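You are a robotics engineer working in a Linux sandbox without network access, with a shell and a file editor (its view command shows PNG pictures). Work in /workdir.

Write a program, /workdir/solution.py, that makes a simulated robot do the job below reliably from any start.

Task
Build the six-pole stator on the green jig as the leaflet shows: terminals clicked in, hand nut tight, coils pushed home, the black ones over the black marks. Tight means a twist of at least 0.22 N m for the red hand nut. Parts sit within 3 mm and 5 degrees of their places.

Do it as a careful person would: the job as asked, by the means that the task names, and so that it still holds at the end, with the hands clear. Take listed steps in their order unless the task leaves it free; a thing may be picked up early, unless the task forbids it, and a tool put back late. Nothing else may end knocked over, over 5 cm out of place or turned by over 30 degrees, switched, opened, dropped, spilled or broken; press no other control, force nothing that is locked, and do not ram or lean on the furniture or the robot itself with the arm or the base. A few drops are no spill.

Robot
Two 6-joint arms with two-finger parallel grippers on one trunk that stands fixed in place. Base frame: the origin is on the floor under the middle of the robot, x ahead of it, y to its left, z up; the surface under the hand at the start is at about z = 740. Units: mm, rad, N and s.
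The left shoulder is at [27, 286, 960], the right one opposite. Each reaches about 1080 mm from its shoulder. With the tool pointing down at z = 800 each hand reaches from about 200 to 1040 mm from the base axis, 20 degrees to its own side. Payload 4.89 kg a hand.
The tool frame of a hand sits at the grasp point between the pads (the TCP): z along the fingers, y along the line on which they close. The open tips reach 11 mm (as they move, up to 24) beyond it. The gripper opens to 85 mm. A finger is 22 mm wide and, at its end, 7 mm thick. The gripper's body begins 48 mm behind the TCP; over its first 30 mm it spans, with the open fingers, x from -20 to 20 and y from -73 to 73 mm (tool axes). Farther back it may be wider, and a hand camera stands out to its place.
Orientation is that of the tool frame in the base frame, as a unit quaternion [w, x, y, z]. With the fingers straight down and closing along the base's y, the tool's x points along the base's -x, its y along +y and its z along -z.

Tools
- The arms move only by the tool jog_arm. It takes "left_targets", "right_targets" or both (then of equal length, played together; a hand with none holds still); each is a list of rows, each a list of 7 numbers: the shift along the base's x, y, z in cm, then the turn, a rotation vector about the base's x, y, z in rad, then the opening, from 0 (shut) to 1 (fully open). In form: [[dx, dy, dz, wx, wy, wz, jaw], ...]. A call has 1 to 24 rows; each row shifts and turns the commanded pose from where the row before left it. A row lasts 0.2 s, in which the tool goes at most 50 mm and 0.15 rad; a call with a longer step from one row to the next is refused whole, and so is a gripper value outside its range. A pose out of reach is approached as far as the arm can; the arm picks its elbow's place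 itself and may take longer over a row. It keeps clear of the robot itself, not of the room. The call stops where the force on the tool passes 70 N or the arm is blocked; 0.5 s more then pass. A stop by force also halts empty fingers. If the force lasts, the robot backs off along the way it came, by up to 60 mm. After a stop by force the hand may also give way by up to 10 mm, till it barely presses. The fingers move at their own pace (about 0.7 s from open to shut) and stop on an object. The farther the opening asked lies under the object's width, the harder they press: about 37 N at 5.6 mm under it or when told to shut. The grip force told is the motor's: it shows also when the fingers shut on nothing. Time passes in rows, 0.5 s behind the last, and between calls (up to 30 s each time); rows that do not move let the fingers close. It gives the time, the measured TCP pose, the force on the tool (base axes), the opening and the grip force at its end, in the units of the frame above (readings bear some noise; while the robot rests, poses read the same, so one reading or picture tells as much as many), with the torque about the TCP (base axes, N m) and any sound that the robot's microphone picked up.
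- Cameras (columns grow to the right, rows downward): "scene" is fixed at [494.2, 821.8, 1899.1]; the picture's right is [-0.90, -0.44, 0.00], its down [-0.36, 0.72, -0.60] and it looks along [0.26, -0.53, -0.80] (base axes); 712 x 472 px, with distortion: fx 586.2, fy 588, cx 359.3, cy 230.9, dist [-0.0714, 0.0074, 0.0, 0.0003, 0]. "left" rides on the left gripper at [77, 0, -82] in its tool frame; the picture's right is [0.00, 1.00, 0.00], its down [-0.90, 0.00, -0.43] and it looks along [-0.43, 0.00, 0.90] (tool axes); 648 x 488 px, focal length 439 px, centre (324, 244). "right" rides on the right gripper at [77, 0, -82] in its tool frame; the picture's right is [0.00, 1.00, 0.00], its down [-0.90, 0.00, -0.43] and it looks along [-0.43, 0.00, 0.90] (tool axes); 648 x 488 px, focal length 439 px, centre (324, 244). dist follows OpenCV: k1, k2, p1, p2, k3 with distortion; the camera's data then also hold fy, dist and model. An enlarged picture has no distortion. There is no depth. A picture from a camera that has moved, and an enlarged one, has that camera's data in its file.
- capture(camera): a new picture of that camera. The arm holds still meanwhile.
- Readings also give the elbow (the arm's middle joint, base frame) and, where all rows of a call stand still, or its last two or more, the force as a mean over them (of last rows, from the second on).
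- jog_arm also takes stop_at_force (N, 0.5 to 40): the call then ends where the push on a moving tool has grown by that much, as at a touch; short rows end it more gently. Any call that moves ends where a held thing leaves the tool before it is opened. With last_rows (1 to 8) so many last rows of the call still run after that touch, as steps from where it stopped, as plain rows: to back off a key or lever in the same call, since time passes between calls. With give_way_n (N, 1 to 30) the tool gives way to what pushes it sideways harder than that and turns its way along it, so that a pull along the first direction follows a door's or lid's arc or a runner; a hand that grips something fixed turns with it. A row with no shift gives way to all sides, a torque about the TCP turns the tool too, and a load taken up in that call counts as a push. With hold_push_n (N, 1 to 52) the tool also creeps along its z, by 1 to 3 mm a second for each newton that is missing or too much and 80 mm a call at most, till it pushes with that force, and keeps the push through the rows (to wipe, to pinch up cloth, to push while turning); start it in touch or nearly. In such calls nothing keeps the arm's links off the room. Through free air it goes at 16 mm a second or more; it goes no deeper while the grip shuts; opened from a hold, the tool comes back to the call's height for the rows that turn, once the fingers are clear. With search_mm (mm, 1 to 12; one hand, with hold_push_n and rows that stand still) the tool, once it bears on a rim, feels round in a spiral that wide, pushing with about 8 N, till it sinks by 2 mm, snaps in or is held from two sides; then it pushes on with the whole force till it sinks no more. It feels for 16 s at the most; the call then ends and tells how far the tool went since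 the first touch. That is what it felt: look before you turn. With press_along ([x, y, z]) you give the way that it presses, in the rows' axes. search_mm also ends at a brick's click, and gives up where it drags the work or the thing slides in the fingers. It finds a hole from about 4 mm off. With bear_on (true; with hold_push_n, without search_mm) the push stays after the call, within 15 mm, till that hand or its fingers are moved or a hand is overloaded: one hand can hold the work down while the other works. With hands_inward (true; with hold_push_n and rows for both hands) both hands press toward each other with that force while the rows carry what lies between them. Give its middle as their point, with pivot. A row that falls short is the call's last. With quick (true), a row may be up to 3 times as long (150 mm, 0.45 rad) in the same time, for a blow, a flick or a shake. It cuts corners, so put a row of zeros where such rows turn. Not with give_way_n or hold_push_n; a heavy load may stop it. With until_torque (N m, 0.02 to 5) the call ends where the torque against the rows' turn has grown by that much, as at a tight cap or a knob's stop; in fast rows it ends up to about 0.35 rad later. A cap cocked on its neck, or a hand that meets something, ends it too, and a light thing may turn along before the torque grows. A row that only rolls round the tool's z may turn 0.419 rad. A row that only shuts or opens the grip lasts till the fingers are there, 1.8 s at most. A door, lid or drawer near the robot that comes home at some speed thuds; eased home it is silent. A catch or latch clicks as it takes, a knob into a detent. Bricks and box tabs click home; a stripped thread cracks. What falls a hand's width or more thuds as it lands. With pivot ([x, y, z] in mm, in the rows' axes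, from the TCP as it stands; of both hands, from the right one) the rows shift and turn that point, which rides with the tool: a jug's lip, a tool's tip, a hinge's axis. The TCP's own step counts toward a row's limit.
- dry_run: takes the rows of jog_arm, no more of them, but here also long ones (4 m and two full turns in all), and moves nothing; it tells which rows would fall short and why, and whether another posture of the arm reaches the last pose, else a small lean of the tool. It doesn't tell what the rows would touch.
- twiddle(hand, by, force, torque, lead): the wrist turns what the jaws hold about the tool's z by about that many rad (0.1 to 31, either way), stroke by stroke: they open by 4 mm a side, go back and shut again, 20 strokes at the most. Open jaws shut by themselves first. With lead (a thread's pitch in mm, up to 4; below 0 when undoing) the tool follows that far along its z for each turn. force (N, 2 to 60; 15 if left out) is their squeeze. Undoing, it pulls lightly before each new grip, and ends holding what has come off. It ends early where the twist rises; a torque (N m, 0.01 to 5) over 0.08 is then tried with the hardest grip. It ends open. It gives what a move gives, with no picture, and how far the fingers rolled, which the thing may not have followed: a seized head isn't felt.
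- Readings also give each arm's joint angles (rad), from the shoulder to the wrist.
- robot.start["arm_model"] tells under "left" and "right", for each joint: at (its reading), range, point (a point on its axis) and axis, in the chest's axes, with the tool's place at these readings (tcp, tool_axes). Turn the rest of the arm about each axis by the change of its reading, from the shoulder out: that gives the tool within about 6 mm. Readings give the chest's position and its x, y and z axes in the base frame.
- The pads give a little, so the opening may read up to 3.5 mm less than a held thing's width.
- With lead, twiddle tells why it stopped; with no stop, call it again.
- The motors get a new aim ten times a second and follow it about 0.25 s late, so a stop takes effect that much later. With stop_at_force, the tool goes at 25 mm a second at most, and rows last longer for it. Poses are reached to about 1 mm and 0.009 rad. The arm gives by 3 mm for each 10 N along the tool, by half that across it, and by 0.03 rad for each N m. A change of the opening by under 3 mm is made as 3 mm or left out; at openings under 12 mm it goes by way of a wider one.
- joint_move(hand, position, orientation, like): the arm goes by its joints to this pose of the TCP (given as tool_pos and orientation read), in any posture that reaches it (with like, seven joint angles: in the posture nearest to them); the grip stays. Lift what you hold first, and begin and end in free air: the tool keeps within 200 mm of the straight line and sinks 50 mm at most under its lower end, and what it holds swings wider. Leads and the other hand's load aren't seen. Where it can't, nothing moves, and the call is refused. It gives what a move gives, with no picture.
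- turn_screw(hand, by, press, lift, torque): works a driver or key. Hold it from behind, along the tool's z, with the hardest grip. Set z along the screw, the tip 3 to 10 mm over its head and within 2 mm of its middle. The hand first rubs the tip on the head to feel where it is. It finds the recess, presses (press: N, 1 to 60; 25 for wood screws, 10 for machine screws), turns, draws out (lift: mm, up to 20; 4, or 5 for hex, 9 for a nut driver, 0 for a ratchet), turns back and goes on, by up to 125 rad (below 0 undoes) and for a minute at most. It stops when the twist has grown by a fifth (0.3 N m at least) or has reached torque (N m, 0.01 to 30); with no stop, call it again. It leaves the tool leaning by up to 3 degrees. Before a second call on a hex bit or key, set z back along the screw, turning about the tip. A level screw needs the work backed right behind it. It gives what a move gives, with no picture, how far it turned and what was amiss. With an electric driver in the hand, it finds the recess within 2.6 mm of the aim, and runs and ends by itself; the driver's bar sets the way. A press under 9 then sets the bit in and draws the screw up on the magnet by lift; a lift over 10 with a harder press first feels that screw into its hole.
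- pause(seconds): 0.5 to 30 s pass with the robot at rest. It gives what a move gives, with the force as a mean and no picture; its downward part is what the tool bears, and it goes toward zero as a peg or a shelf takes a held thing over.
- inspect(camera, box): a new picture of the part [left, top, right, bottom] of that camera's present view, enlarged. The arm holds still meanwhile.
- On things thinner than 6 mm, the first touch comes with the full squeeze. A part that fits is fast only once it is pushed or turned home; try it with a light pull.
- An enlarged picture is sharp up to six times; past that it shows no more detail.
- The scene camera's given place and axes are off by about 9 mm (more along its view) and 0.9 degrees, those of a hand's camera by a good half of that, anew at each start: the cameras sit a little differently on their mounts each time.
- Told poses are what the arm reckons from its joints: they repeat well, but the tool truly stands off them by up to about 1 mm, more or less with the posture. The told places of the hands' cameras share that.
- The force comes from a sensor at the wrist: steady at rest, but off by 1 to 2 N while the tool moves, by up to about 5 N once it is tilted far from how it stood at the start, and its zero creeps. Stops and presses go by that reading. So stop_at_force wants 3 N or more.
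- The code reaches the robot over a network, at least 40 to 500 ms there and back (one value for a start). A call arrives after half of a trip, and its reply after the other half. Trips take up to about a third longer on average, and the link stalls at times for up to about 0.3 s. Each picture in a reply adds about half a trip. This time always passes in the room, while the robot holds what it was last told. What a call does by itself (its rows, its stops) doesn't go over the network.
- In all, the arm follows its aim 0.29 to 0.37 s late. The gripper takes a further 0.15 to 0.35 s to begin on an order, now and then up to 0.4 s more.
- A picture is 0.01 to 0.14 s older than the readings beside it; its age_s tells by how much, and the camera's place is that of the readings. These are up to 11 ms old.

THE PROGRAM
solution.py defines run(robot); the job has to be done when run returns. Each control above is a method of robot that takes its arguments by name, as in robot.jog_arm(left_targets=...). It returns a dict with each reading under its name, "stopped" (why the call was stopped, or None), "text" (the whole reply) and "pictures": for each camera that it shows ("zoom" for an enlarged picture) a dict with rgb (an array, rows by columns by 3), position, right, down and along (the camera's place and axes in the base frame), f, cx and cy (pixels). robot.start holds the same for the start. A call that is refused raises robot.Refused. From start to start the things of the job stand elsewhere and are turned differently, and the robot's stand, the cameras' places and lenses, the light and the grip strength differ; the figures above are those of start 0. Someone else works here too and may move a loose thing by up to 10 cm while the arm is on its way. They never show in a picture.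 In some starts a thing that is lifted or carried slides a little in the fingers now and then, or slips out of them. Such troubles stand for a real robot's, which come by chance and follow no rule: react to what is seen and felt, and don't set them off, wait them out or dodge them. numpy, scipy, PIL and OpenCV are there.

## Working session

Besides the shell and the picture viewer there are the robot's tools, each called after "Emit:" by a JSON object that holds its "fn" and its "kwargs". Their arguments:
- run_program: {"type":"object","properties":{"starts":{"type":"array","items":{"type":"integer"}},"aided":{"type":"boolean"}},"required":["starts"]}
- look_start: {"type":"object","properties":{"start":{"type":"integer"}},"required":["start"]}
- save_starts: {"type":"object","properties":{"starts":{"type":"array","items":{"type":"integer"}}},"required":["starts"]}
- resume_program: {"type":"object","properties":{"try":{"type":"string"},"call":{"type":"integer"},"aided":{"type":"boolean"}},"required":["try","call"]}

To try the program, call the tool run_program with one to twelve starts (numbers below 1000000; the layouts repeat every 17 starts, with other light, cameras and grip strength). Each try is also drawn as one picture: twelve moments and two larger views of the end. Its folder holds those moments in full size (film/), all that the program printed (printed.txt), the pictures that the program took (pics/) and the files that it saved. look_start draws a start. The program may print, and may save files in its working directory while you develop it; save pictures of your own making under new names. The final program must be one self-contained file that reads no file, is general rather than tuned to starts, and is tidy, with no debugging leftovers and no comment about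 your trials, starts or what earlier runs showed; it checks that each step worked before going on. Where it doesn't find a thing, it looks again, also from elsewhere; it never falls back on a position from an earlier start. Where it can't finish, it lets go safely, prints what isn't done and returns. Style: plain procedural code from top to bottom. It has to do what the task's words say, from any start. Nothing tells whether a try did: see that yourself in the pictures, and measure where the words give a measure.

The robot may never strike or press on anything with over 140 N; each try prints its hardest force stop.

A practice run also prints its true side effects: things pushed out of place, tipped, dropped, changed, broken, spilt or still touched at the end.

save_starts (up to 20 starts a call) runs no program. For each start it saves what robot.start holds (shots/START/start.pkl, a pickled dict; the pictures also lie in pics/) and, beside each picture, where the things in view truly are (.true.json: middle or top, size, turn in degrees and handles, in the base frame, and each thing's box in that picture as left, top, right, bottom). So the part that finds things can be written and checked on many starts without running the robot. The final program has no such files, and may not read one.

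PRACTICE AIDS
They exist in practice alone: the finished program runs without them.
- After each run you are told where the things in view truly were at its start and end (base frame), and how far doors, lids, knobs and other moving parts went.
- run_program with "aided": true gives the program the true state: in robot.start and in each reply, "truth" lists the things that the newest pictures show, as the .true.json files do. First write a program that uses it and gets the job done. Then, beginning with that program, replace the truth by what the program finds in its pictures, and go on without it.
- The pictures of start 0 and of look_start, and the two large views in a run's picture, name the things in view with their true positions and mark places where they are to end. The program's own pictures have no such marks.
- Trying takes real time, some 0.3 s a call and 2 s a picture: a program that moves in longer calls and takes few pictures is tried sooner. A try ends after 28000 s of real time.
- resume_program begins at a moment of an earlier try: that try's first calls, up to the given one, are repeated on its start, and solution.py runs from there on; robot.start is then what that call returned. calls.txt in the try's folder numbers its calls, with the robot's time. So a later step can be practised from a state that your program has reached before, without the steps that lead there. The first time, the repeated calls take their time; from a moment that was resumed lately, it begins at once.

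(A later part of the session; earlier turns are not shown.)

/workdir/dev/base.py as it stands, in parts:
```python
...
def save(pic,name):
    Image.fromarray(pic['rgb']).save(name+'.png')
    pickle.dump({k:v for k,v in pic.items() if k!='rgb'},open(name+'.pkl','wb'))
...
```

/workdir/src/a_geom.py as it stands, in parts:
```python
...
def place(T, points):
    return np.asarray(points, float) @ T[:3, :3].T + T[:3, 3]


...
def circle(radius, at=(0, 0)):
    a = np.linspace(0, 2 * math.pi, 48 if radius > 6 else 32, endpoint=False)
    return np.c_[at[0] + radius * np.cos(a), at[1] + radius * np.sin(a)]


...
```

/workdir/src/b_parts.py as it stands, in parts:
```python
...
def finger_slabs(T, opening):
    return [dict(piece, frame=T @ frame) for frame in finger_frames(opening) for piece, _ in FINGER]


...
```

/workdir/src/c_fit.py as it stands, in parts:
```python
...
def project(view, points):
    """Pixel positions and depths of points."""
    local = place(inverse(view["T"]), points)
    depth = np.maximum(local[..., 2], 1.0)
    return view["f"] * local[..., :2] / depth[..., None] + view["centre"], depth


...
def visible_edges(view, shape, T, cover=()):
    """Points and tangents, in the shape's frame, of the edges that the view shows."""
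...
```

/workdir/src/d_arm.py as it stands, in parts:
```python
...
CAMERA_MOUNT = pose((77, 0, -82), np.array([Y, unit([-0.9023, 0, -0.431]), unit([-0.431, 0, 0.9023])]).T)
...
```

```bash
cd /workdir && ls . src dev runs && cat src/a_geom.py src/b_parts.py
```

```text
.:
dev
pics
runs
shots
solution.py
src
start0

dev:
base.py
e1.py
e2.py
m_he.py
m_he2.py
m_jig.py
m_parts.py
meas.py
mk.sh
mont.py

runs:
002_start0
003_start0
004_start0
005_start0
006_start0
006_start6
007_start0
007_start1
007_start2
007_start3
007_start4
007_start5
007_start6
007_start7
007_start8
008_start10
008_start11
008_start12
008_start13
008_start14
008_start15
008_start16
008_start9

src:
a_geom.py
b_parts.py
c_fit.py
d_arm.py
e_survey.py
import math

import cv2
import numpy as np
from scipy.optimize import least_squares
from scipy.spatial.transform import Rotation

# ----------------------------------------------------------------------------
# Poses are 4 x 4 matrices; lengths are in mm, angles in rad.
# ----------------------------------------------------------------------------

X, Y, Z = np.eye(3)
DOWN = np.diag([-1.0, 1.0, -1.0])
DEG = math.pi / 180


def unit(v):
    v = np.asarray(v, float)
    return v / np.maximum(np.linalg.norm(v, axis=-1, keepdims=True), 1e-12)


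def turn(vector):
    return Rotation.from_rotvec(vector).as_matrix()


def turn_of(R):
    return Rotation.from_matrix(R).as_rotvec()


def turn_between(a, b):
    """The smallest rotation that takes direction a to direction b."""
    axis = np.cross(a, b)
    if np.linalg.norm(axis) < 1e-6 and a @ b < 0:
        return turn(math.pi * unit(np.cross(a, X if abs(a[0]) < 0.7 else Y)))
    return turn(unit(axis) * math.atan2(np.linalg.norm(axis), a @ b))


def pose(p=(0, 0, 0), R=None):
    T = np.eye(4)
    T[:3, 3] = p
    if R is not None:
        T[:3, :3] = R
    return T


def spin(angle):
    return pose(R=turn(angle * Z))


def inverse(T):
    return pose(-T[:3, :3].T @ T[:3, 3], T[:3, :3].T)


def place(T, points):
    return np.asarray(points, float) @ T[:3, :3].T + T[:3, 3]


def shifted(T, by):
    return pose(T[:3, 3] + by, T[:3, :3])


def gap(A, B):
    """Distance and angle between two poses."""
    return np.linalg.norm(A[:3, 3] - B[:3, 3]), np.linalg.norm(turn_of(A[:3, :3].T @ B[:3, :3]))


def wrap(angle, period=2 * math.pi):
    return (angle + period / 2) % period - period / 2


def heading(angle):
    return np.array([math.cos(angle), math.sin(angle), 0.0])


# ----------------------------------------------------------------------------
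# Shapes. A shape holds points on its edges, for matching with pictures, and
# slabs (outlines with a thickness), for hidden lines and clearances.
# ----------------------------------------------------------------------------

GRID = 0.25


def circle(radius, at=(0, 0)):
    a = np.linspace(0, 2 * math.pi, 48 if radius > 6 else 32, endpoint=False)
    return np.c_[at[0] + radius * np.cos(a), at[1] + radius * np.sin(a)]


def rectangle(x0, x1, y0, y1):
    return np.array([[x0, y0], [x1, y0], [x1, y1], [x0, y1]], float)


def turned(outline, angle):
    return np.asarray(outline, float) @ turn(angle * Z)[:2, :2].T


def edge_points(a, b, side1, side2, spacing=1.0):
    """Rows of point, tangent and the two faces' normals along the edges from a to b."""
    rows = []
    for p, q, n1, n2 in zip(a, b, side1, side2):
        count = max(1, round(np.linalg.norm(q - p) / spacing))
        along = (np.arange(count)[:, None] + 0.5) / count
        rows.append(np.c_[p + along * (q - p), np.tile(np.r_[unit(q - p), n1, n2], (count, 1))])
    return np.vstack(rows)


def skin(rings, ends=(-1, 1), spacing=1.0):
    """Edges of the surface through (outline, z) rings; ends are the end faces' normals, 0 for none."""
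    rings = [np.c_[outline, np.full(len(outline), z)] for outline, z in rings]
    faces = [unit(np.cross(np.roll(a + b, -1, 0) - a - b, b - a)) for a, b in zip(rings, rings[1:])]
    sides = [np.tile(ends[0] * Z, (len(rings[0]), 1))] + faces + [np.tile(ends[1] * Z, (len(rings[0]), 1))]
    rows = [edge_points(ring, np.roll(ring, -1, 0), sides[k], sides[k + 1], spacing)
            for k, ring in enumerate(rings) if sides[k].any() and sides[k + 1].any()]
    rows += [edge_points(a, b, np.roll(face, 1, 0), face, spacing)
             for a, b, face in zip(rings, rings[1:], faces) if abs(a[0, 2] - b[0, 2]) > 0.7]
    return np.vstack(rows)


def slab(outline, z0, z1, holes=()):
    """A solid as a map of the distance from its outline, between two heights."""
    corner = outline.min(0) - 12
    mask = np.zeros(np.ceil((outline.max(0) + 12 - corner) / GRID).astype(int)[::-1], np.uint8)
    for value, line in [(1, outline)] + [(0, hole) for hole in holes]:
        cv2.fillPoly(mask, [np.round((line - corner) / GRID * 16).astype(np.int32)], value, shift=4)
    distance = (cv2.distanceTransform(1 - mask, cv2.DIST_L2, 5) - cv2.distanceTransform(mask, cv2.DIST_L2, 5)) * GRID
    return dict(map=distance, corner=corner, low=np.r_[outline.min(0), z0], high=np.r_[outline.max(0), z1],
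                frame=np.eye(4))


def prism(outline, z0, z1, holes=(), spacing=1.0):
    edges = [skin([(outline, z0), (outline, z1)], spacing=spacing)]
    edges += [skin([(hole[::-1], z0), (hole[::-1], z1)], spacing=min(spacing, 1.0)) for hole in holes]
    return dict(edges=np.vstack(edges), slabs=[slab(outline, z0, z1, holes)])


def lathe(profile, spacing=1.0):
    """A turned part from its (radius, z) profile, bottom to top."""
    unit_circle = circle(max(r for r, _ in profile)) / max(r for r, _ in profile)
    slabs = [slab(circle(min(r0, r1)), z0, z1) for (r0, z0), (r1, z1) in zip(profile, profile[1:]) if z1 > z0]
    return dict(edges=skin([(r * unit_circle, z) for r, z in profile], spacing=spacing), slabs=slabs)


def marking(outline, z, spacing=1.0):
    ring = np.c_[outline, np.full(len(outline), z)]
    up = np.tile(Z, (len(ring), 1))
    return dict(edges=edge_points(ring, np.roll(ring, -1, 0), up, up, spacing), slabs=[])


def moved(shape, T):
    edges = (shape["edges"].reshape(-1, 4, 3) @ T[:3, :3].T).reshape(-1, 12)
    edges[:, :3] += T[:3, 3]
    return dict(edges=edges, slabs=[dict(s, frame=T @ s["frame"]) for s in shape["slabs"]])


def joined(*shapes):
    return dict(edges=np.vstack([s["edges"] for s in shapes]), slabs=[b for s in shapes for b in s["slabs"]])


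def outline_distance(block, points):
    """Distance of points, in the slab's frame, from its outline; below zero inside."""
    cell = np.round((points[..., :2] - block["corner"]) / GRID).astype(int)
    inside = np.clip(cell, 0, np.array(block["map"].shape[::-1]) - 1)
    return block["map"][inside[..., 1], inside[..., 0]] + GRID * np.linalg.norm(cell - inside, axis=-1)


def clearance(slabs, points):
    """The least distance of the points from the slabs; below zero if one lies inside."""
    least = 99.0
    for block in slabs:
        local = place(inverse(block["frame"]), points)
        local = local[np.all((local > block["low"] - 25) & (local < block["high"] + 25), axis=1)]
        if len(local):
            across = outline_distance(block, local)
            along = np.maximum(block["low"][2] - local[:, 2], local[:, 2] - block["high"][2])
            outside = np.hypot(np.maximum(across, 0), np.maximum(along, 0))
            least = min(least, (outside + np.minimum(np.maximum(across, along), 0)).min())
    return least


def hidden(slabs, points, eye, margin=0.0):
    """Which points have a slab between them and the eye."""
    covered = np.zeros(len(points), bool)
    for block in slabs:
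        back = inverse(block["frame"])
        start = place(back, points)
        ray = place(back, eye) - start
        ray[np.abs(ray) < 1e-9] = 1e-9
        a, b = (block["low"] - margin - start) / ray, (block["high"] + margin - start) / ray
        enter, leave = np.maximum(np.minimum(a, b).max(1), 0), np.minimum(np.maximum(a, b).min(1), 1)
        cut = np.flatnonzero((leave > enter) & ~covered)
        if len(cut):
            steps = enter[cut, None] + (leave - enter)[cut, None] * np.linspace(0.01, 0.99, 16)
            probes = start[cut, None] + steps[..., None] * ray[cut, None]
            covered[cut] = (outline_distance(block, probes) < margin - 0.3).any(1)
    return covered


# ----------------------------------------------------------------------------
# The parts, the jig and the gripper. In the jig's frame the origin lies on the
# seat of the first pack, the black marks along x and the key along -y.
# ----------------------------------------------------------------------------

PACK_HEIGHT, PLATE_HEIGHT, COLLAR_HEIGHT, NUT_HEIGHT = 4.6, 6.0, 20.0, 20.0
STACK_TOP = 3 * PACK_HEIGHT
PLATE_TOP = STACK_TOP + PLATE_HEIGHT
COLLAR_TOP = PLATE_TOP + COLLAR_HEIGHT
JIG_HEIGHT, JIG_BASE, MANDREL_TOP, STUD_TOP = 40.0, -28.0, 19.7, 53.6
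RIVET_HOLES = [21.2 * heading(a * DEG) for a in (90, 210, 330)]
TERMINAL_HOLES = [21.3 * heading(a * DEG) for a in (30, 150, 270)]


def keyed_bore():
    a = np.linspace(-80 * DEG, 260 * DEG, 46)
    return np.vstack([13.9 * np.c_[np.cos(a), np.sin(a)], [[-2.45, -16.7], [2.45, -16.7]]])


def rounded(half_width, half_height, radius):
    return np.array([[sx * (half_width - radius) + radius * math.cos(a), sy * (half_height - radius) + radius * math.sin(a)]
                     for k, (sx, sy) in enumerate([(1, 1), (-1, 1), (-1, -1), (1, -1)])
                     for a in (np.linspace(0, 90, 5) + 90 * k) * DEG])


def sixfold(sector):
    return np.vstack([turned(sector, k * 60 * DEG) for k in range(6)])


def pack_shape():
    pole = [[28, -6], [50.5, -6], [53, -4.5], [53, 4.5], [50.5, 6], [28, 6], [28, 16.17]]
    return prism(sixfold(pole), 0, PACK_HEIGHT, [keyed_bore()] + [circle(3.0, at) for at in RIVET_HOLES])


def plate_shape():
    holes = [keyed_bore()] + [circle(5.2, at) for at in RIVET_HOLES] + [circle(2.0, at) for at in TERMINAL_HOLES]
    return prism(circle(27.5), 0, PLATE_HEIGHT, holes, 0.7)


def nut_shape(radius=18.0, flute_at=21.5, flute=6.5):
    lobe = 30 * DEG - math.acos((radius ** 2 + flute_at ** 2 - flute ** 2) / (2 * radius * flute_at))
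    half = math.acos((flute ** 2 + flute_at ** 2 - radius ** 2) / (2 * flute * flute_at))
    sector = [radius * heading(a) for a in np.linspace(-lobe, lobe, 5)]
    sector += [flute_at * heading(30 * DEG) - flute * heading(30 * DEG + a) for a in np.linspace(half, -half, 9)[1:-1]]
    return joined(prism(sixfold(np.array(sector)[:, :2]), 6, NUT_HEIGHT, [circle(4.1)], 0.7),
                  prism(circle(10.0), 0, 6, [circle(4.1)], 0.7))


def coil_shape():
    """The window runs along x; the flanges' long sides stand along z."""
    flange, winding, window = rounded(13.45, 14.5, 2.0), rounded(12.4, 13.6, 4.7), [rectangle(-7.35, 7.35, -8.45, 8.45)]
    core = dict(edges=skin([(winding, -8.4), (winding, 8.4)], (1, -1), 0.7), slabs=[slab(winding, -8.4, 8.4)])
    return moved(joined(prism(flange, -10, -8.4, window, 0.7), prism(flange, 8.4, 10, window, 0.7), core),
                 pose(R=np.array([Y, Z, X]).T))


def jig_shape():
    marks = [marking(side * outline, JIG_BASE + 0.3) for side in (1, -1)
             for outline in (rectangle(43.77, 71.58, -12.12, 12.12), rectangle(46.7, 68.66, -8.4, 8.4))]
    holes = [marking(circle(3.2, at), 0) for at in RIVET_HOLES]
    base = dict(edges=np.zeros((0, 12)), slabs=[slab(rectangle(-75, 75, -75, 75), -JIG_HEIGHT, JIG_BASE)])
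    return joined(base, *marks, *holes, lathe([(26.87, JIG_BASE + 0.3), (26.87, 0)]),
                  lathe([(13.6, 0), (13.6, 16.95), (11.2, MANDREL_TOP)]), prism(rectangle(-2, 2, -16.2, -13), 0, 15.4),
                  lathe([(3.95, MANDREL_TOP), (3.95, 51.6), (3.0, STUD_TOP)]))


JIG = jig_shape()
SHAPES = {
    "pack": pack_shape(),
    "rivet": lathe([(1.35, 0), (2.5, 3), (2.5, 20), (4.7, 20), (4.7, 23.4), (4.1, 24)], 0.4),
    "plate": plate_shape(),
    "terminal": lathe([(0.8, 0), (1.76, 1.8), (1.76, 5), (4.4, 5), (4.4, 14), (3, 14), (3, 17), (4.4, 17), (4.4, 19)], 0.4),
    "collar": prism(circle(16.0), 0, COLLAR_HEIGHT, [circle(4.75)], 0.7),
    "nut": nut_shape(),
    "black coil": coil_shape(),
    "copper coil": coil_shape(),
}


def block(x0, x1, y0, y1, z0, z1, spacing):
    """A box as a slab and as points on its faces."""
    axes = [np.linspace(a, b, math.ceil((b - a) / spacing) + 1) for a, b in ((x0, x1), (y0, y1), (z0, z1))]
    points = np.stack(np.meshgrid(*axes), -1).reshape(-1, 3)
    on_face = np.any(np.isclose(points, (x0, y0, z0)) | np.isclose(points, (x1, y1, z1)), axis=1)
    return slab(rectangle(x0, x1, y0, y1), z0, z1), points[on_face]


FINGER = [block(-11, 11, 0, 7, -37.5, 0, 2.8), block(-7.5, 7.5, 7, 14, -42, -5, 3.5),
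          block(-14, 14, 0, 27, -58, -38, 5), block(-20, 20, 0, 45, -90, -58, 7)]
HAND = [block(-20, 20, -60, 60, -78, -48, 7), block(-45, 45, -45, 45, -240, -78, 12),
        block(45, 98, -18, 18, -115, -68, 7)]


def tip_reach(opening):
    """How far the fingertips lie beyond the TCP at this opening."""
    return math.sqrt(57.15 ** 2 - (opening / 2 - 5.9) ** 2) - 32.9


def finger_frames(opening):
    return [spin(a) @ pose((0, opening / 2, tip_reach(opening))) for a in (0, math.pi)]


def finger_slabs(T, opening):
    return [dict(piece, frame=T @ frame) for frame in finger_frames(opening) for piece, _ in FINGER]


def gripper_points(opening):
    return np.vstack([place(frame, points) for frame in finger_frames(opening) for _, points in FINGER]
                     + [points for _, points in HAND])
```

```bash
cd /workdir && cat src/c_fit.py src/d_arm.py
```

```text
# ----------------------------------------------------------------------------
# Matching shapes with pictures. A view is a picture with its camera's pose.
# ----------------------------------------------------------------------------

def project(view, points):
    """Pixel positions and depths of points."""
    local = place(inverse(view["T"]), points)
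    depth = np.maximum(local[..., 2], 1.0)
    return view["f"] * local[..., :2] / depth[..., None] + view["centre"], depth


def point_at(view, pixel, height):
    """Where the ray through a pixel meets a level plane."""
    ray = view["T"][:3, :3] @ np.r_[(np.asarray(pixel) - view["centre"]) / view["f"], 1.0]
    return view["T"][:3, 3] + ray * (height - view["T"][2, 3]) / min(ray[2], -1e-3)


def in_frame(view, pixels, border=3):
    size = np.array(view["rgb"].shape[1::-1])
    return np.all((pixels > border) & (pixels < size - 1 - border), axis=-1)


def visible_edges(view, shape, T, cover=()):
    """Points and tangents, in the shape's frame, of the edges that the view shows."""
    eye = place(inverse(T), view["T"][:3, 3])
    points, tangents, side1, side2 = shape["edges"].reshape(-1, 4, 3).transpose(1, 0, 2)
    rays = unit(eye - points)
    face1, face2 = (rays * side1).sum(1), (rays * side2).sum(1)
    bend = (side1 * side2).sum(1)
    crease = (bend < 0.85) | (bend > 0.99999)
    keep = (face1 * face2 < 0) | (crease & (face1 > 0) & (face2 > 0))
    keep &= np.abs((rays * tangents).sum(1)) < 0.95
    keep &= in_frame(view, project(view, place(T, points))[0])
    keep = np.flatnonzero(keep)
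    lifted = points[keep] + 0.25 * unit(side1 + side2)[keep] + 0.3 * rays[keep]
    keep = keep[~hidden(shape["slabs"], lifted, eye)]
    world = place(T, points[keep])
    keep = keep[~(hidden(view["fingers"], world, view["T"][:3, 3], 0.9) | hidden(cover, world, view["T"][:3, 3], 0.5))]
    return points[keep], tangents[keep]


def edge_normals(view, T, points, tangents):
    pixels, depth = project(view, place(T, points))
    along = unit(project(view, place(T, points + 0.1 * tangents))[0] - pixels)
    return pixels, np.c_[-along[:, 1], along[:, 0]], depth


def smooth_image(view):
    if "smooth" not in view:
        view["smooth"] = cv2.GaussianBlur(view["rgb"].astype(np.float32), (0, 0), 0.7)
    return view["smooth"]


def edge_offsets(view, pixels, normals, reach):
    """How far along each normal the likeliest edge lies, in pixels, and how sure it is (0 to 1)."""
    steps = np.arange(-math.ceil(reach) - 2, math.ceil(reach) + 2.1, 0.5)
    profile = 0
    for aside in (-1.5, 0.0, 1.5):
        spots = (pixels + aside * normals[:, ::-1] * [1, -1])[:, None] + steps[:, None] * normals[:, None]
        profile = profile + cv2.remap(smooth_image(view), spots.astype(np.float32), None, cv2.INTER_CUBIC,
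                                      borderMode=cv2.BORDER_REPLICATE) / 3
    slope = np.linalg.norm(profile[:, 3:] - profile[:, :-3], axis=2) / 1.5
    middle = slope[:, 1:-1]
    at = (steps[3:] + steps[:-3])[1:-1] / 2
    peak = (middle >= slope[:, :-2]) & (middle > slope[:, 2:])
    merit = peak * np.sqrt(middle) * np.exp(-(at / reach) ** 2)
    best, row = merit.argmax(1), np.arange(len(pixels))
    before, here, after = slope[row, best], slope[row, best + 1], slope[row, best + 2]
    fraction = np.clip(0.5 * (before - after) / np.minimum(before - 2 * here + after, -1e-6), -0.5, 0.5)
    return at[best] + 0.5 * fraction, peak[row, best] * np.clip((here - 2.0) / 6.0, 0, 1)


def fit(views, shape, start, spread, reach=(2.0, 1.2, 0.7, 0.4, 0.3), cover=(), axes=None):
    """Pulls the shape's edges onto those in the views.

    spread tells how far the pose may leave start: three shifts and three turns, along axes.
    Returns the pose and the share of the visible edges that were found.
    """
    T, axes = start.copy(), np.eye(3) if axes is None else axes
    stiffness = np.diag(1 / np.asarray(spread, float) ** 2)
    share = 0.0
    for width in reach:
        marks = []
        for view in views:
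            points, tangents = visible_edges(view, shape, T, cover)
            if len(points) < 8:
                continue
            pixels, normals, depth = edge_normals(view, T, points, tangents)
            pixel_reach = max(1.6, width * view["f"] / np.median(depth))
            offsets, sure = edge_offsets(view, pixels, normals, pixel_reach)
            marks.append((view, points, normals, pixels + offsets[:, None] * normals, sure, pixel_reach))
        if not marks:
            return start, 0.0
        for _ in range(4):
            away = np.r_[(T[:3, 3] - start[:3, 3]) @ axes, turn_of(T[:3, :3] @ start[:3, :3].T) @ axes]
            left, right, found = stiffness.copy(), -stiffness @ away, []
            for view, points, normals, targets, sure, pixel_reach in marks:
                world = place(T, points)
                pixels, depth = project(view, world)
                miss = ((targets - pixels) * normals).sum(1)
                slant = -((pixels - view["centre"]) * normals).sum(1)
                pull = (np.c_[view["f"] * normals, slant] / depth[:, None]) @ view["T"][:3, :3].T
                rows = np.c_[pull @ axes, np.cross(world - T[:3, 3], pull) @ axes]
                scale = max(0.5, 0.35 * pixel_reach)
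                weight = 0.15 * sure / (1 + (miss / scale) ** 2) ** 2 / scale ** 2
                left += rows.T @ (rows * weight[:, None])
                right += rows.T @ (weight * miss)
                found.append((sure > 0.15) & (np.abs(miss) < np.maximum(0.9, 0.2 * view["f"] / depth)))
            step = np.linalg.solve(left, right)
            T = pose(T[:3, 3] + axes @ step[:3], turn(axes @ step[3:]) @ T[:3, :3])
        share = np.concatenate(found).mean()
    return T, share


def edge_maps(view, scale):
    """For eight directions, how clearly an edge runs through each pixel of the shrunk picture."""
    if ("maps", scale) not in view:
        small = cv2.resize(view["rgb"].astype(np.float32), None, fx=scale, fy=scale, interpolation=cv2.INTER_AREA)
        small = cv2.GaussianBlur(small, (0, 0), 0.6)
        dx, dy = cv2.Sobel(small, -1, 1, 0) / 8, cv2.Sobel(small, -1, 0, 1) / 8
        xx, xy, yy = (dx * dx).sum(2), (dx * dy).sum(2), (dy * dy).sum(2)
        strength = np.sqrt(xx + yy)
        strength = np.maximum(strength - 2.0, 0) / (strength + 6.0)
        direction = np.arctan2(2 * xy, xx - yy)
        view["maps", scale] = [cv2.GaussianBlur(strength * (np.cos(direction - k * math.pi / 4) * 0.5 + 0.5) ** 4,
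                                                (0, 0), 0.6).astype(np.float32) for k in range(8)]
    return view["maps", scale]


def seek(view, shape, guesses, span, grain=0.6, cover=(), plane=Z):
    """Slides each guessed pose over the picture by up to span; returns (score, pose), best first."""
    depth = project(view, guesses[0][:3, 3])[1]
    scale = min(1.0, round(depth / view["f"] / grain, 2))
    maps = edge_maps(view, scale)
    room = math.ceil(span * view["f"] / depth * scale)
    padded = [cv2.copyMakeBorder(m, *[room + 1] * 4, cv2.BORDER_CONSTANT, value=0) for m in maps]
    results = []
    for T in guesses:
        points, tangents = visible_edges(view, shape, T, cover)
        if len(points) < 12:
            continue
        pick = np.linspace(0, len(points) - 1, min(len(points), 400)).astype(int)
        pixels, normals, _ = edge_normals(view, T, points[pick], tangents[pick])
        cells = np.round((pixels + 0.5) * scale + 0.5).astype(int)
        kinds = np.round(np.arctan2(normals[:, 1], normals[:, 0]) * 8 / math.pi).astype(int) % 8
        total = sum(padded[k][v:v + 2 * room + 1, u:u + 2 * room + 1] for (u, v), k in zip(cells, kinds))
        v, u = np.unravel_index(total.argmax(), total.shape)
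        pixel = project(view, T[:3, 3])[0] + np.array([u - room, v - room]) / scale
        ray = view["T"][:3, :3] @ np.r_[(pixel - view["centre"]) / view["f"], 1.0]
        at = view["T"][:3, 3] + ray * ((T[:3, 3] - view["T"][:3, 3]) @ plane) / (ray @ plane)
        results.append((total[v, u] / (len(cells) + 10), pose(at, T[:3, :3])))
    return sorted(results, key=lambda result: -result[0])


# ----------------------------------------------------------------------------
# Moving the arms and taking pictures.
# ----------------------------------------------------------------------------

HANDS = ("left", "right")
FULL_OPENING = 85.0
CAMERA_MOUNT = pose((77, 0, -82), np.array([Y, unit([-0.9023, 0, -0.431]), unit([-0.431, 0, 0.9023])]).T)
ROLL_LIMIT = 2.9
TRAVEL_HEIGHT = 125.0

cell = {}   # the robot, its last reply, the table's height, the jig's pose and what lies about
arms = {}   # for each hand: its build, its commanded pose and opening, and its camera's corrections


def set_up(robot):
    cell.update(robot=robot, reply=robot.start, table=740.0, jig=None, parts=[], fixtures=[], built=[])
    for hand in HANDS:
        model = robot.start["arm_model"][hand]
        points, axes = np.array(model["point"]), np.array(model["axis"])
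        arms[hand] = dict(
            base=points[0] + robot.start["chest position"],
            span=sum(np.linalg.norm(np.cross(b - a, axes[1])) for a, b in (points[[1, 3]], points[[3, 4]])),
            offset=(points[6] - points[0]) @ axes[1], wrist=abs((points[6] - points[5]) @ axes[5]),
            length=abs((np.array(model["tcp"]) - points[5]) @ axes[6]),
            opening=FULL_OPENING, mount=np.eye(4), shift=np.zeros(3), bias=np.zeros(3))
        arms[hand]["aim"] = tool_pose(hand)


def other(hand):
    return HANDS[1 - HANDS.index(hand)]


def tool_pose(hand):
    w, x, y, z = cell["reply"][hand + "_orientation"]
    return pose(cell["reply"][hand + "_tool_pos"] + arms[hand]["bias"], Rotation.from_quat([x, y, z, w]).as_matrix())


def opening_of(hand):
    return cell["reply"][hand + "_opening"]


def force_on(hand):
    return np.array(cell["reply"][hand + "_contact_force"])


def posture(hand, T):
    """How far the arm is stretched (1 is straight) and how far its wrist is rolled at this pose."""
    arm = arms[hand]
    wrist = T[:3, 3] - arm["length"] * T[:3, 2] - arm["base"]
    swing = math.atan2(wrist[1], wrist[0]) - math.asin(arm["offset"] / max(np.hypot(*wrist[:2]), abs(arm["offset"])))
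    side = np.cross(Z, heading(swing))
    ahead = unit(np.cross(T[:3, 2], side))
    stretch = np.linalg.norm(wrist - arm["wrist"] * ahead - arm["offset"] * side) / arm["span"]
    return stretch, math.atan2(ahead @ T[:3, 1], -ahead @ T[:3, 0])


def reachable(hand, T, most=0.985):
    stretch, roll = posture(hand, T)
    return 0.3 < stretch < most and abs(roll) < ROLL_LIMIT


def poses_between(hand, A, B, step):
    """Poses along the straight line, with the wrist rolling the way that its joint allows."""
    rolls = [posture(hand, T)[1] for T in (A, B)]
    first, last = [T[:3, :3] @ turn(-roll * Z) for T, roll in zip((A, B), rolls)]
    swing = turn_of(last @ first.T)
    count = max(1, math.ceil(gap(A, B)[0] / step), math.ceil((np.linalg.norm(swing) + abs(rolls[1] - rolls[0])) / 0.145))
    return [pose(A[:3, 3] + s * (B - A)[:3, 3], turn(s * swing) @ first @ turn((rolls[0] + s * (rolls[1] - rolls[0])) * Z))
            for s in np.arange(1, count + 1) / count]


def jog(hand, waypoints=(), opening=None, step=40.0, rest=1, **options):
    """Moves through the waypoints and rests for some rows. Returns why it was stopped, if it was."""
    arm = arms[hand]
    if opening is not None:
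        arm["opening"] = min(FULL_OPENING, max(0.0, opening))
    path = [arm["aim"]]
    for T in waypoints:
        path += poses_between(hand, path[-1], T, step)
    path += [path[-1]] * rest
    for first in range(0, len(path) - 1, 24):
        piece = path[first:first + 25]
        rows = [[*((B - A)[:3, 3] / 10).tolist(), *turn_of(B[:3, :3] @ A[:3, :3].T).tolist(), arm["opening"] / FULL_OPENING]
                for A, B in zip(piece, piece[1:])]
        cell["reply"] = cell["robot"].jog_arm(**{hand + "_targets": rows}, **options)
        distance, angle = gap(piece[-1], tool_pose(hand))
        lost = distance > 1.3 + 0.3 * np.linalg.norm(force_on(hand)) or angle > 0.02
        arm["aim"] = tool_pose(hand) if cell["reply"]["stopped"] or lost else piece[-1]
        if cell["reply"]["stopped"]:
            return cell["reply"]["stopped"]
    return None


def trim_aim(hand):
    """In free air, draws the reckoned command toward the measured pose."""
    aim, now = arms[hand]["aim"], tool_pose(hand)
    arms[hand]["aim"] = pose(aim[:3, 3] + 0.4 * (now - aim)[:3, 3],
                             turn(0.3 * turn_of(now[:3, :3] @ aim[:3, :3].T)) @ aim[:3, :3])


def lifted(T, height):
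    """The pose, raised if need be until the fingertips are this far over the table."""
    return shifted(T, max(0.0, cell["table"] + height - place(T, (0, 0, 24))[2]) * Z)


def travel(hand, T, opening=None, height=TRAVEL_HEIGHT):
    """Goes up, across and down to a pose in free air."""
    start = arms[hand]["aim"]
    stopped = jog(hand, [lifted(start, height), lifted(T, height), T], opening, rest=2)
    trim_aim(hand)
    return stopped


def park(hand):
    T = pose((470, math.copysign(480, arms[hand]["base"][1]), cell["table"] + 270), DOWN)
    if gap(arms[hand]["aim"], T)[0] > 30:
        travel(hand, T)


def camera_pose(hand, T):
    return T @ CAMERA_MOUNT @ arms[hand]["mount"]


def look(hand, point=None, radius=None):
    """A view from the hand's camera: whole, or enlarged to show this much about a point."""
    if point is None:
        picture = cell["robot"].capture(camera=hand)["pictures"][hand]
    else:
        whole = cell["robot"].start["pictures"][hand]
        size = np.array(whole["rgb"].shape[1::-1])
        now = dict(T=camera_pose(hand, tool_pose(hand)), f=whole["f"], centre=np.array([whole["cx"], whole["cy"]]))
        pixel, depth = project(now, point)
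        half = size * np.clip(radius * whole["f"] / depth / size[1], 1 / 12, 0.49)
        middle = np.clip(pixel, half, size - half)
        picture = cell["robot"].inspect(camera=hand, box=np.r_[middle - half, middle + half].tolist())["pictures"]["zoom"]
    axes = Rotation.from_matrix(np.array([picture["right"], picture["down"], picture["along"]]).T).as_matrix()
    tool = pose(picture["position"] + arms[hand]["shift"], axes) @ inverse(CAMERA_MOUNT)
    change = tool[:3, 3] - tool_pose(hand)[:3, 3]
    arms[hand]["bias"] = arms[hand]["bias"] + change
    arms[hand]["aim"] = shifted(arms[hand]["aim"], change)
    return dict(rgb=picture["rgb"], f=picture["f"], centre=np.array([picture["cx"], picture["cy"]]) - 0.5, hand=hand,
                tool=tool, T=camera_pose(hand, tool), fingers=finger_slabs(tool, opening_of(hand)))


def viewing_pose(hand, point, distance, roll=0.0, lean=0.0, swing=0.0):
    """A reachable pose that shows the point just above the picture's middle, leaning no more than it must."""
    toward = point - arms[hand]["base"]
    yaw = math.atan2(toward[1], toward[0]) + swing
    for tilt in np.arange(lean, 1.2, 0.1):
        R = turn(yaw * Z) @ turn(-tilt * Y) @ DOWN @ turn(roll * Z)
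        T = pose(point - R @ place(CAMERA_MOUNT, distance * unit([0, -0.12, 1])), R)
        if reachable(hand, T, 0.97):
            return T
    return None
```

```bash
cd /workdir && cat src/e_survey.py dev/e2.py dev/mk.sh dev/meas.py dev/mont.py
```

```text
# ----------------------------------------------------------------------------
# Finding the jig, and by it how the hand cameras truly sit.
# ----------------------------------------------------------------------------

def overview(rows=(520, 740, 960), columns=(380, 60, -280), distance=400):
    """Views that cover the table."""
    views = []
    for k, y in enumerate(columns):
        hand = HANDS[y < 0]
        park(other(hand))
        for x in rows[::-1 if k % 2 else 1]:
            T = viewing_pose(hand, np.array([x, y, cell["table"]]), distance)
            if T is not None:
                travel(hand, T, FULL_OPENING)
                views.append(look(hand))
    return views


def table_relative(view):
    """The picture's colours as multiples of the table's."""
    if "relative" not in view:
        image = smooth_image(view) + 1
        sample = image[::4, ::4].reshape(-1, 3)
        sample = sample[(sample.min(1) > 0.62 * sample.max(1)) & (sample.sum(1) >= np.median(sample.sum(1)))]
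        view["relative"] = image / (np.median(sample, 0) if len(sample) > 50 else 150.0).astype(np.float32)
    return view["relative"]


def blobs(view, mask, height):
    """Place, on a level plane, and seen area in square mm of each patch of the mask."""
    _, _, sizes, middles = cv2.connectedComponentsWithStats(mask.astype(np.uint8))
    found = []
    for size, middle in zip(sizes[1:, cv2.CC_STAT_AREA], middles[1:]):
        point = point_at(view, middle, height)
        if size >= 8 and np.linalg.norm(point - view["T"][:3, 3]) < 620:
            found.append((point, size * (project(view, point)[1] / view["f"]) ** 2))
    return found


def find_jig(views):
    """The pose of the jig, from the view that shows it best, or None."""
    best = (0.6, None)
    for view in views:
        red, green, blue = table_relative(view).transpose(2, 0, 1)
        for point, area in blobs(view, (green > 1.25 * red) & (green > 1.08 * blue), cell["table"] + 12):
            if 11000 < area < 28000:
                seat = np.r_[point[:2], cell["table"] + JIG_HEIGHT]
                results = seek(view, JIG, [pose(seat) @ spin(a * DEG) for a in range(0, 360, 4)], 35, 1.2)
                for _, T in results[:4]:
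                    T, share = fit([view], JIG, T, (15, 15, 15, 0.02, 0.02, 0.1), (4, 3, 2, 1.2, 0.8))
                    best = max(best, (share, T), key=lambda result: result[0])
    return best[1]


def calibrate(hand, jig):
    """Looks at the jig from several sides and works out where the camera sits. Returns the jig's pose or None."""
    park(other(hand))
    seen = []
    middle = place(jig, (0, 0, -5))
    for roll, lean, swing in ((0, -0.3, 0), (-1.2, 0, 0), (-2.2, 0.3, 0), (0, 0.6, 0.5), (0, 0.6, -0.5), (1.2, 0, 0), (2.2, 0.3, 0)):
        T = viewing_pose(hand, middle, 260, roll, lean, swing)
        if T is None or place(T, (0, 0, 11))[2] < cell["table"] + TRAVEL_HEIGHT:
            continue
        travel(hand, T, FULL_OPENING)
        view = look(hand, middle, 80)
        for _, T in seek(view, JIG, [jig @ spin(a * DEG) for a in (-3, 0, 3)], 25)[:1]:
            T, share = fit([view], JIG, T, (15, 15, 15, 0.03, 0.03, 0.05), (3, 2, 1.2, 0.7, 0.4, 0.3))
            if share > 0.6:
                seen.append((view["tool"], inverse(view["T"]) @ T))
    if len(seen) < 4:
        return None

    def unpack(x):
        return pose(x[:3], turn(x[3:6])), jig @ pose(x[6:9], turn(x[9:12]))

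    def misses(x):
        mount, T = unpack(x)
        errors = [inverse(T) @ tool @ CAMERA_MOUNT @ mount @ in_camera for tool, in_camera in seen]
        return np.concatenate([np.r_[E[:3, 3], 150 * turn_of(E[:3, :3])] / 0.2 for E in errors] + [x[:3] / 6, x[3:6] / 0.01])

    solved = least_squares(misses, np.zeros(12), loss="soft_l1")
    arms[hand]["mount"], T = unpack(solved.x)
    print(f"{hand} camera: {len(seen)} views agree to {0.2 * solved.fun.std():.2f} mm")
    return T


import pickle
def run(robot):
    set_up(robot)
    log=dict(survey=[],cal=[],truth=[],close=[])
    for name in ('capture','inspect'):
        def wrapped(f=getattr(robot,name),**k):
            r=f(**k); log['truth']+=r.get('truth',[]); return r
        setattr(robot,name,wrapped)
    views=overview()
    jig=find_jig(views)
    Jr=calibrate('right',jig); Jl=calibrate('left',jig)
    for h,J in(('left',Jl),('right',Jr)): print(h,J[:3,3].round(2),(turn_of(J[:3,:3])/DEG).round(2),arms[h]['mount'][:3,3].round(1))
    for v in views: log['survey'].append({k:v[k] for k in('rgb','f','centre','hand','tool')})
    log.update(Jl=Jl,Jr=Jr,mount={h:arms[h]['mount'] for h in HANDS})
    pickle.dump(log,open('log.pkl','wb'))
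#!/bin/bash
cd /workdir; cat src/[a-y]_*.py "$@" > solution.py; python3 -c "import solution"
import sys,pickle,json
exec(open('/workdir/src/a_geom.py').read()); exec(open('/workdir/src/c_fit.py').read())
from PIL import Image
def mkview(p,rgb=None):
    R=np.array([p['right'],p['down'],p['along']],float).T; R=Rotation.from_matrix(R).as_matrix()
    return dict(rgb=p['rgb'] if rgb is None else rgb,f=p['f'],centre=np.array([p['cx'],p['cy']])-0.5,T=pose(p['position'],R),fingers=[])
def loadz(path): return mkview(pickle.load(open(path+'.pkl','rb')),np.array(Image.open(path+'.png')))
def overlay(view,items,k=1,cover=()):
    im=cv2.resize(np.ascontiguousarray(view['rgb']),None,fx=k,fy=k,interpolation=cv2.INTER_CUBIC)
    for shape,T in items:
        P,_=visible_edges(view,shape,T,cover)
        for u,v in (project(view,place(T,P))[0]+0.5)*k-0.5: cv2.circle(im,(int(u*16),int(v*16)),12,(255,0,255),-1,cv2.LINE_AA,4)
    return im
def grid(ims,out,cols=2,scale=1):
    if scale!=1: ims=[cv2.resize(i,None,fx=scale,fy=scale,interpolation=cv2.INTER_AREA) for i in ims]
    h=max(i.shape[0] for i in ims);w=max(i.shape[1] for i in ims)
    W=np.zeros((h*((len(ims)+cols-1)//cols),w*cols,3),np.uint8)
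    for n,i in enumerate(ims): W[n//cols*h:n//cols*h+i.shape[0],n%cols*w:n%cols*w+i.shape[1]]=i
    Image.fromarray(W).save(out)
def dimfit(build,dims,free,views,Ts,reaches=(1.0,0.6,0.4,0.3,0.25),spread=(9,9,9,.05,.05,.1)):
    """joint fit of dimensions and one pose for each view"""
    from scipy.spatial import cKDTree
    dims=dict(dims); Ts=list(Ts)
    for w in reaches:
        sh=build(**dims); eps=0.01; D=[]
        for k in free:
            for e in (eps,-eps):
                e2=build(**dict(dims,**{k:dims[k]+e}))['edges']
                if len(e2)==len(sh['edges']): break
            else: e2=sh['edges']; print('count',k)
            D.append((e2[:,:3]-sh['edges'][:,:3])/e)
        D=np.array(D); tree=cKDTree(sh['edges'][:,:3]); H=np.eye(len(free))/1.0**2; g=np.zeros(len(free)); sh_=[]
        for i,v in enumerate(views):
            T,s=fit([v],sh,Ts[i],spread,(w*1.5,w,w)); Ts[i]=T; sh_.append(round(s,2))
            P,tg=visible_edges(v,sh,T); idx=tree.query(P)[1]
            px,n,dep=edge_normals(v,T,P,tg); pr=max(1.6,w*v['f']/np.median(dep)); off,sure=edge_offsets(v,px,n,pr)
            pull=(np.c_[v['f']*n,-((px-v['centre'])*n).sum(1)]/dep[:,None])@v['T'][:3,:3].T
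            A=np.c_[pull,np.cross(place(T,P)-T[:3,3],pull)]; B=np.einsum('knj,nj->nk',D[:,idx]@T[:3,:3].T,pull)
            wt=sure/(1+(off/(0.5*pr))**2)**2
            AA=A.T@(A*wt[:,None])+np.diag(1/np.array(spread)**2); AB=A.T@(B*wt[:,None]); K=np.linalg.solve(AA,AB)
            H+=B.T@(B*wt[:,None])-AB.T@K; g+=B.T@(wt*off)-K.T@(A.T@(wt*off))
        d=np.linalg.solve(H,g)
        for k,x in zip(free,d): dims[k]+=x
    sd=np.sqrt(np.diag(np.linalg.inv(H)))
    print(sh_); print('  '.join(f'{k}={dims[k]:.2f}({s:.2f})' for k,s in zip(free,sd)))
    return dims,Ts
import sys
from PIL import Image, ImageDraw
def mont(files,out='/tmp/a.png',cols=2,scale=1.0):
    ims=[Image.open(f).convert('RGB') for f in files]
    ims=[im.resize((int(im.width*scale),int(im.height*scale)),Image.LANCZOS) if scale!=1 else im for im in ims]
    w=max(i.width for i in ims);h=max(i.height for i in ims)
    W=Image.new('RGB',(w*cols,h*((len(ims)+cols-1)//cols)))
    for i,(im,f) in enumerate(zip(ims,files)):
        ImageDraw.Draw(im).text((3,3),'/'.join(f.split('/')[-2:]),fill=(255,0,255))
        W.paste(im,((i%cols)*w,(i//cols)*h))
    W.save(out)
if __name__=='__main__':
    mont(sys.argv[4:],sys.argv[1],int(sys.argv[2]),float(sys.argv[3]))
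```

View /workdir/start0/pics/000_scene.png

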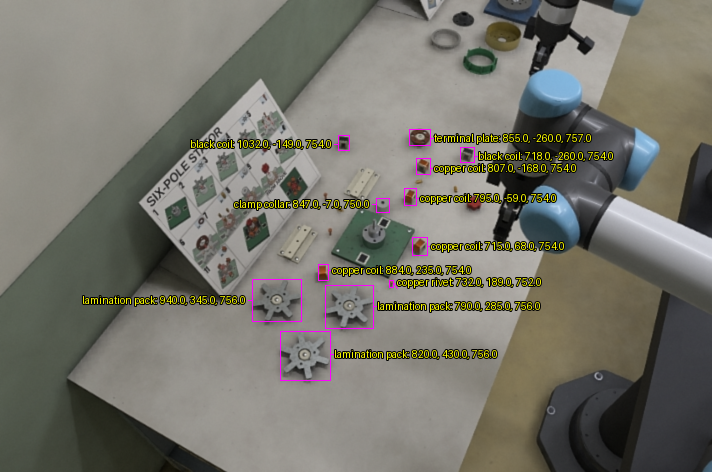

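```bash
cd /workdir && cat > dev/lg.py <<'E'
import sys,pickle,glob,time
sys.path.insert(0,'/workdir')
for f in sorted(glob.glob('/workdir/src/[a-y]_*.py')): exec(open(f).read())
from PIL import Image
def loadlog(s):
    d=pickle.load(open(f'/workdir/runs/00{7 if s<9 else 8}_start{s}/log.pkl','rb'))
    for v in d['survey']:
        v['T']=v['tool']@CAMERA_MOUNT@d['mount'][v['hand']]; v['fingers']=finger_slabs(v['tool'],85)
    d['things']={t['name']:t for t in d['truth']}
    return d
def overlay(view,items,k=1,cover=()):
    im=cv2.resize(np.ascontiguousarray(view['rgb']),None,fx=k,fy=k,interpolation=cv2.INTER_CUBIC)
    for shape,T in items:
        P,_=visible_edges(view,shape,T,cover)
        for u,v in (project(view,place(T,P))[0]+0.5)*k-0.5: cv2.circle(im,(int(u*16),int(v*16)),12,(255,0,255),-1,cv2.LINE_AA,4)
    return im
def grid(ims,out,cols=2,scale=1):
    if scale!=1: ims=[cv2.resize(i,None,fx=scale,fy=scale,interpolation=cv2.INTER_AREA) for i in ims]
    h=max(i.shape[0] for i in ims);w=max(i.shape[1] for i in ims)
    W=np.zeros((h*((len(ims)+cols-1)//cols),w*cols,3),np.uint8)
    for n,i in enumerate(ims): W[n//cols*h:n//cols*h+i.shape[0],n%cols*w:n%cols*w+i.shape[1]]=i
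    Image.fromarray(W).save(out)
E
python3 - <<'E'
exec(open('/workdir/dev/lg.py').read())
d=loadlog(0)
for k,t in d['things'].items(): print(t)
grid([v['rgb'] for v in d['survey']],'/tmp/a.png',3)
E
```

```text
{'name': 'lamination pack', 'centre': [940.0, 345.0, 756.0], 'size': [106.0, 96.0, 5.0], 'yaw': -82.0, 'tilt': 0, 'foot_top_z': [754.0, 759.0]}
{'name': 'copper rivet', 'centre': [732.0, 189.0, 752.0], 'size': [9.0, 9.0, 24.0], 'yaw': 177.0, 'tilt': 0, 'foot_top_z': [740.0, 764.0]}
{'name': 'copper coil', 'centre': [807.0, -168.0, 754.0], 'size': [20.0, 27.0, 29.0], 'yaw': 84.0, 'tilt': 0, 'foot_top_z': [740.0, 769.0]}
{'name': 'black coil', 'centre': [1032.0, -149.0, 754.0], 'size': [20.0, 27.0, 29.0], 'yaw': 109.0, 'tilt': 0, 'foot_top_z': [740.0, 769.0]}
{'name': 'terminal plate', 'centre': [855.0, -260.0, 757.0], 'size': [55.0, 55.0, 6.0], 'yaw': -75.0, 'tilt': 0, 'foot_top_z': [754.0, 760.0]}
{'name': 'clamp collar', 'centre': [847.0, -7.0, 750.0], 'size': [32.0, 32.0, 20.0], 'yaw': 55.0, 'tilt': 0, 'foot_top_z': [740.0, 760.0]}
{'name': 'brass terminal', 'centre': [936.0, 50.0, 744.0], 'size': [9.0, 9.0, 19.0], 'yaw': 0.0, 'tilt': 90, 'foot_top_z': [740.0, 749.0]}
{'name': 'red hand nut', 'centre': [645.0, -114.0, 750.0], 'size': [37.0, 32.0, 21.0], 'yaw': 171.0, 'tilt': 0, 'foot_top_z': [740.0, 761.0]}
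```

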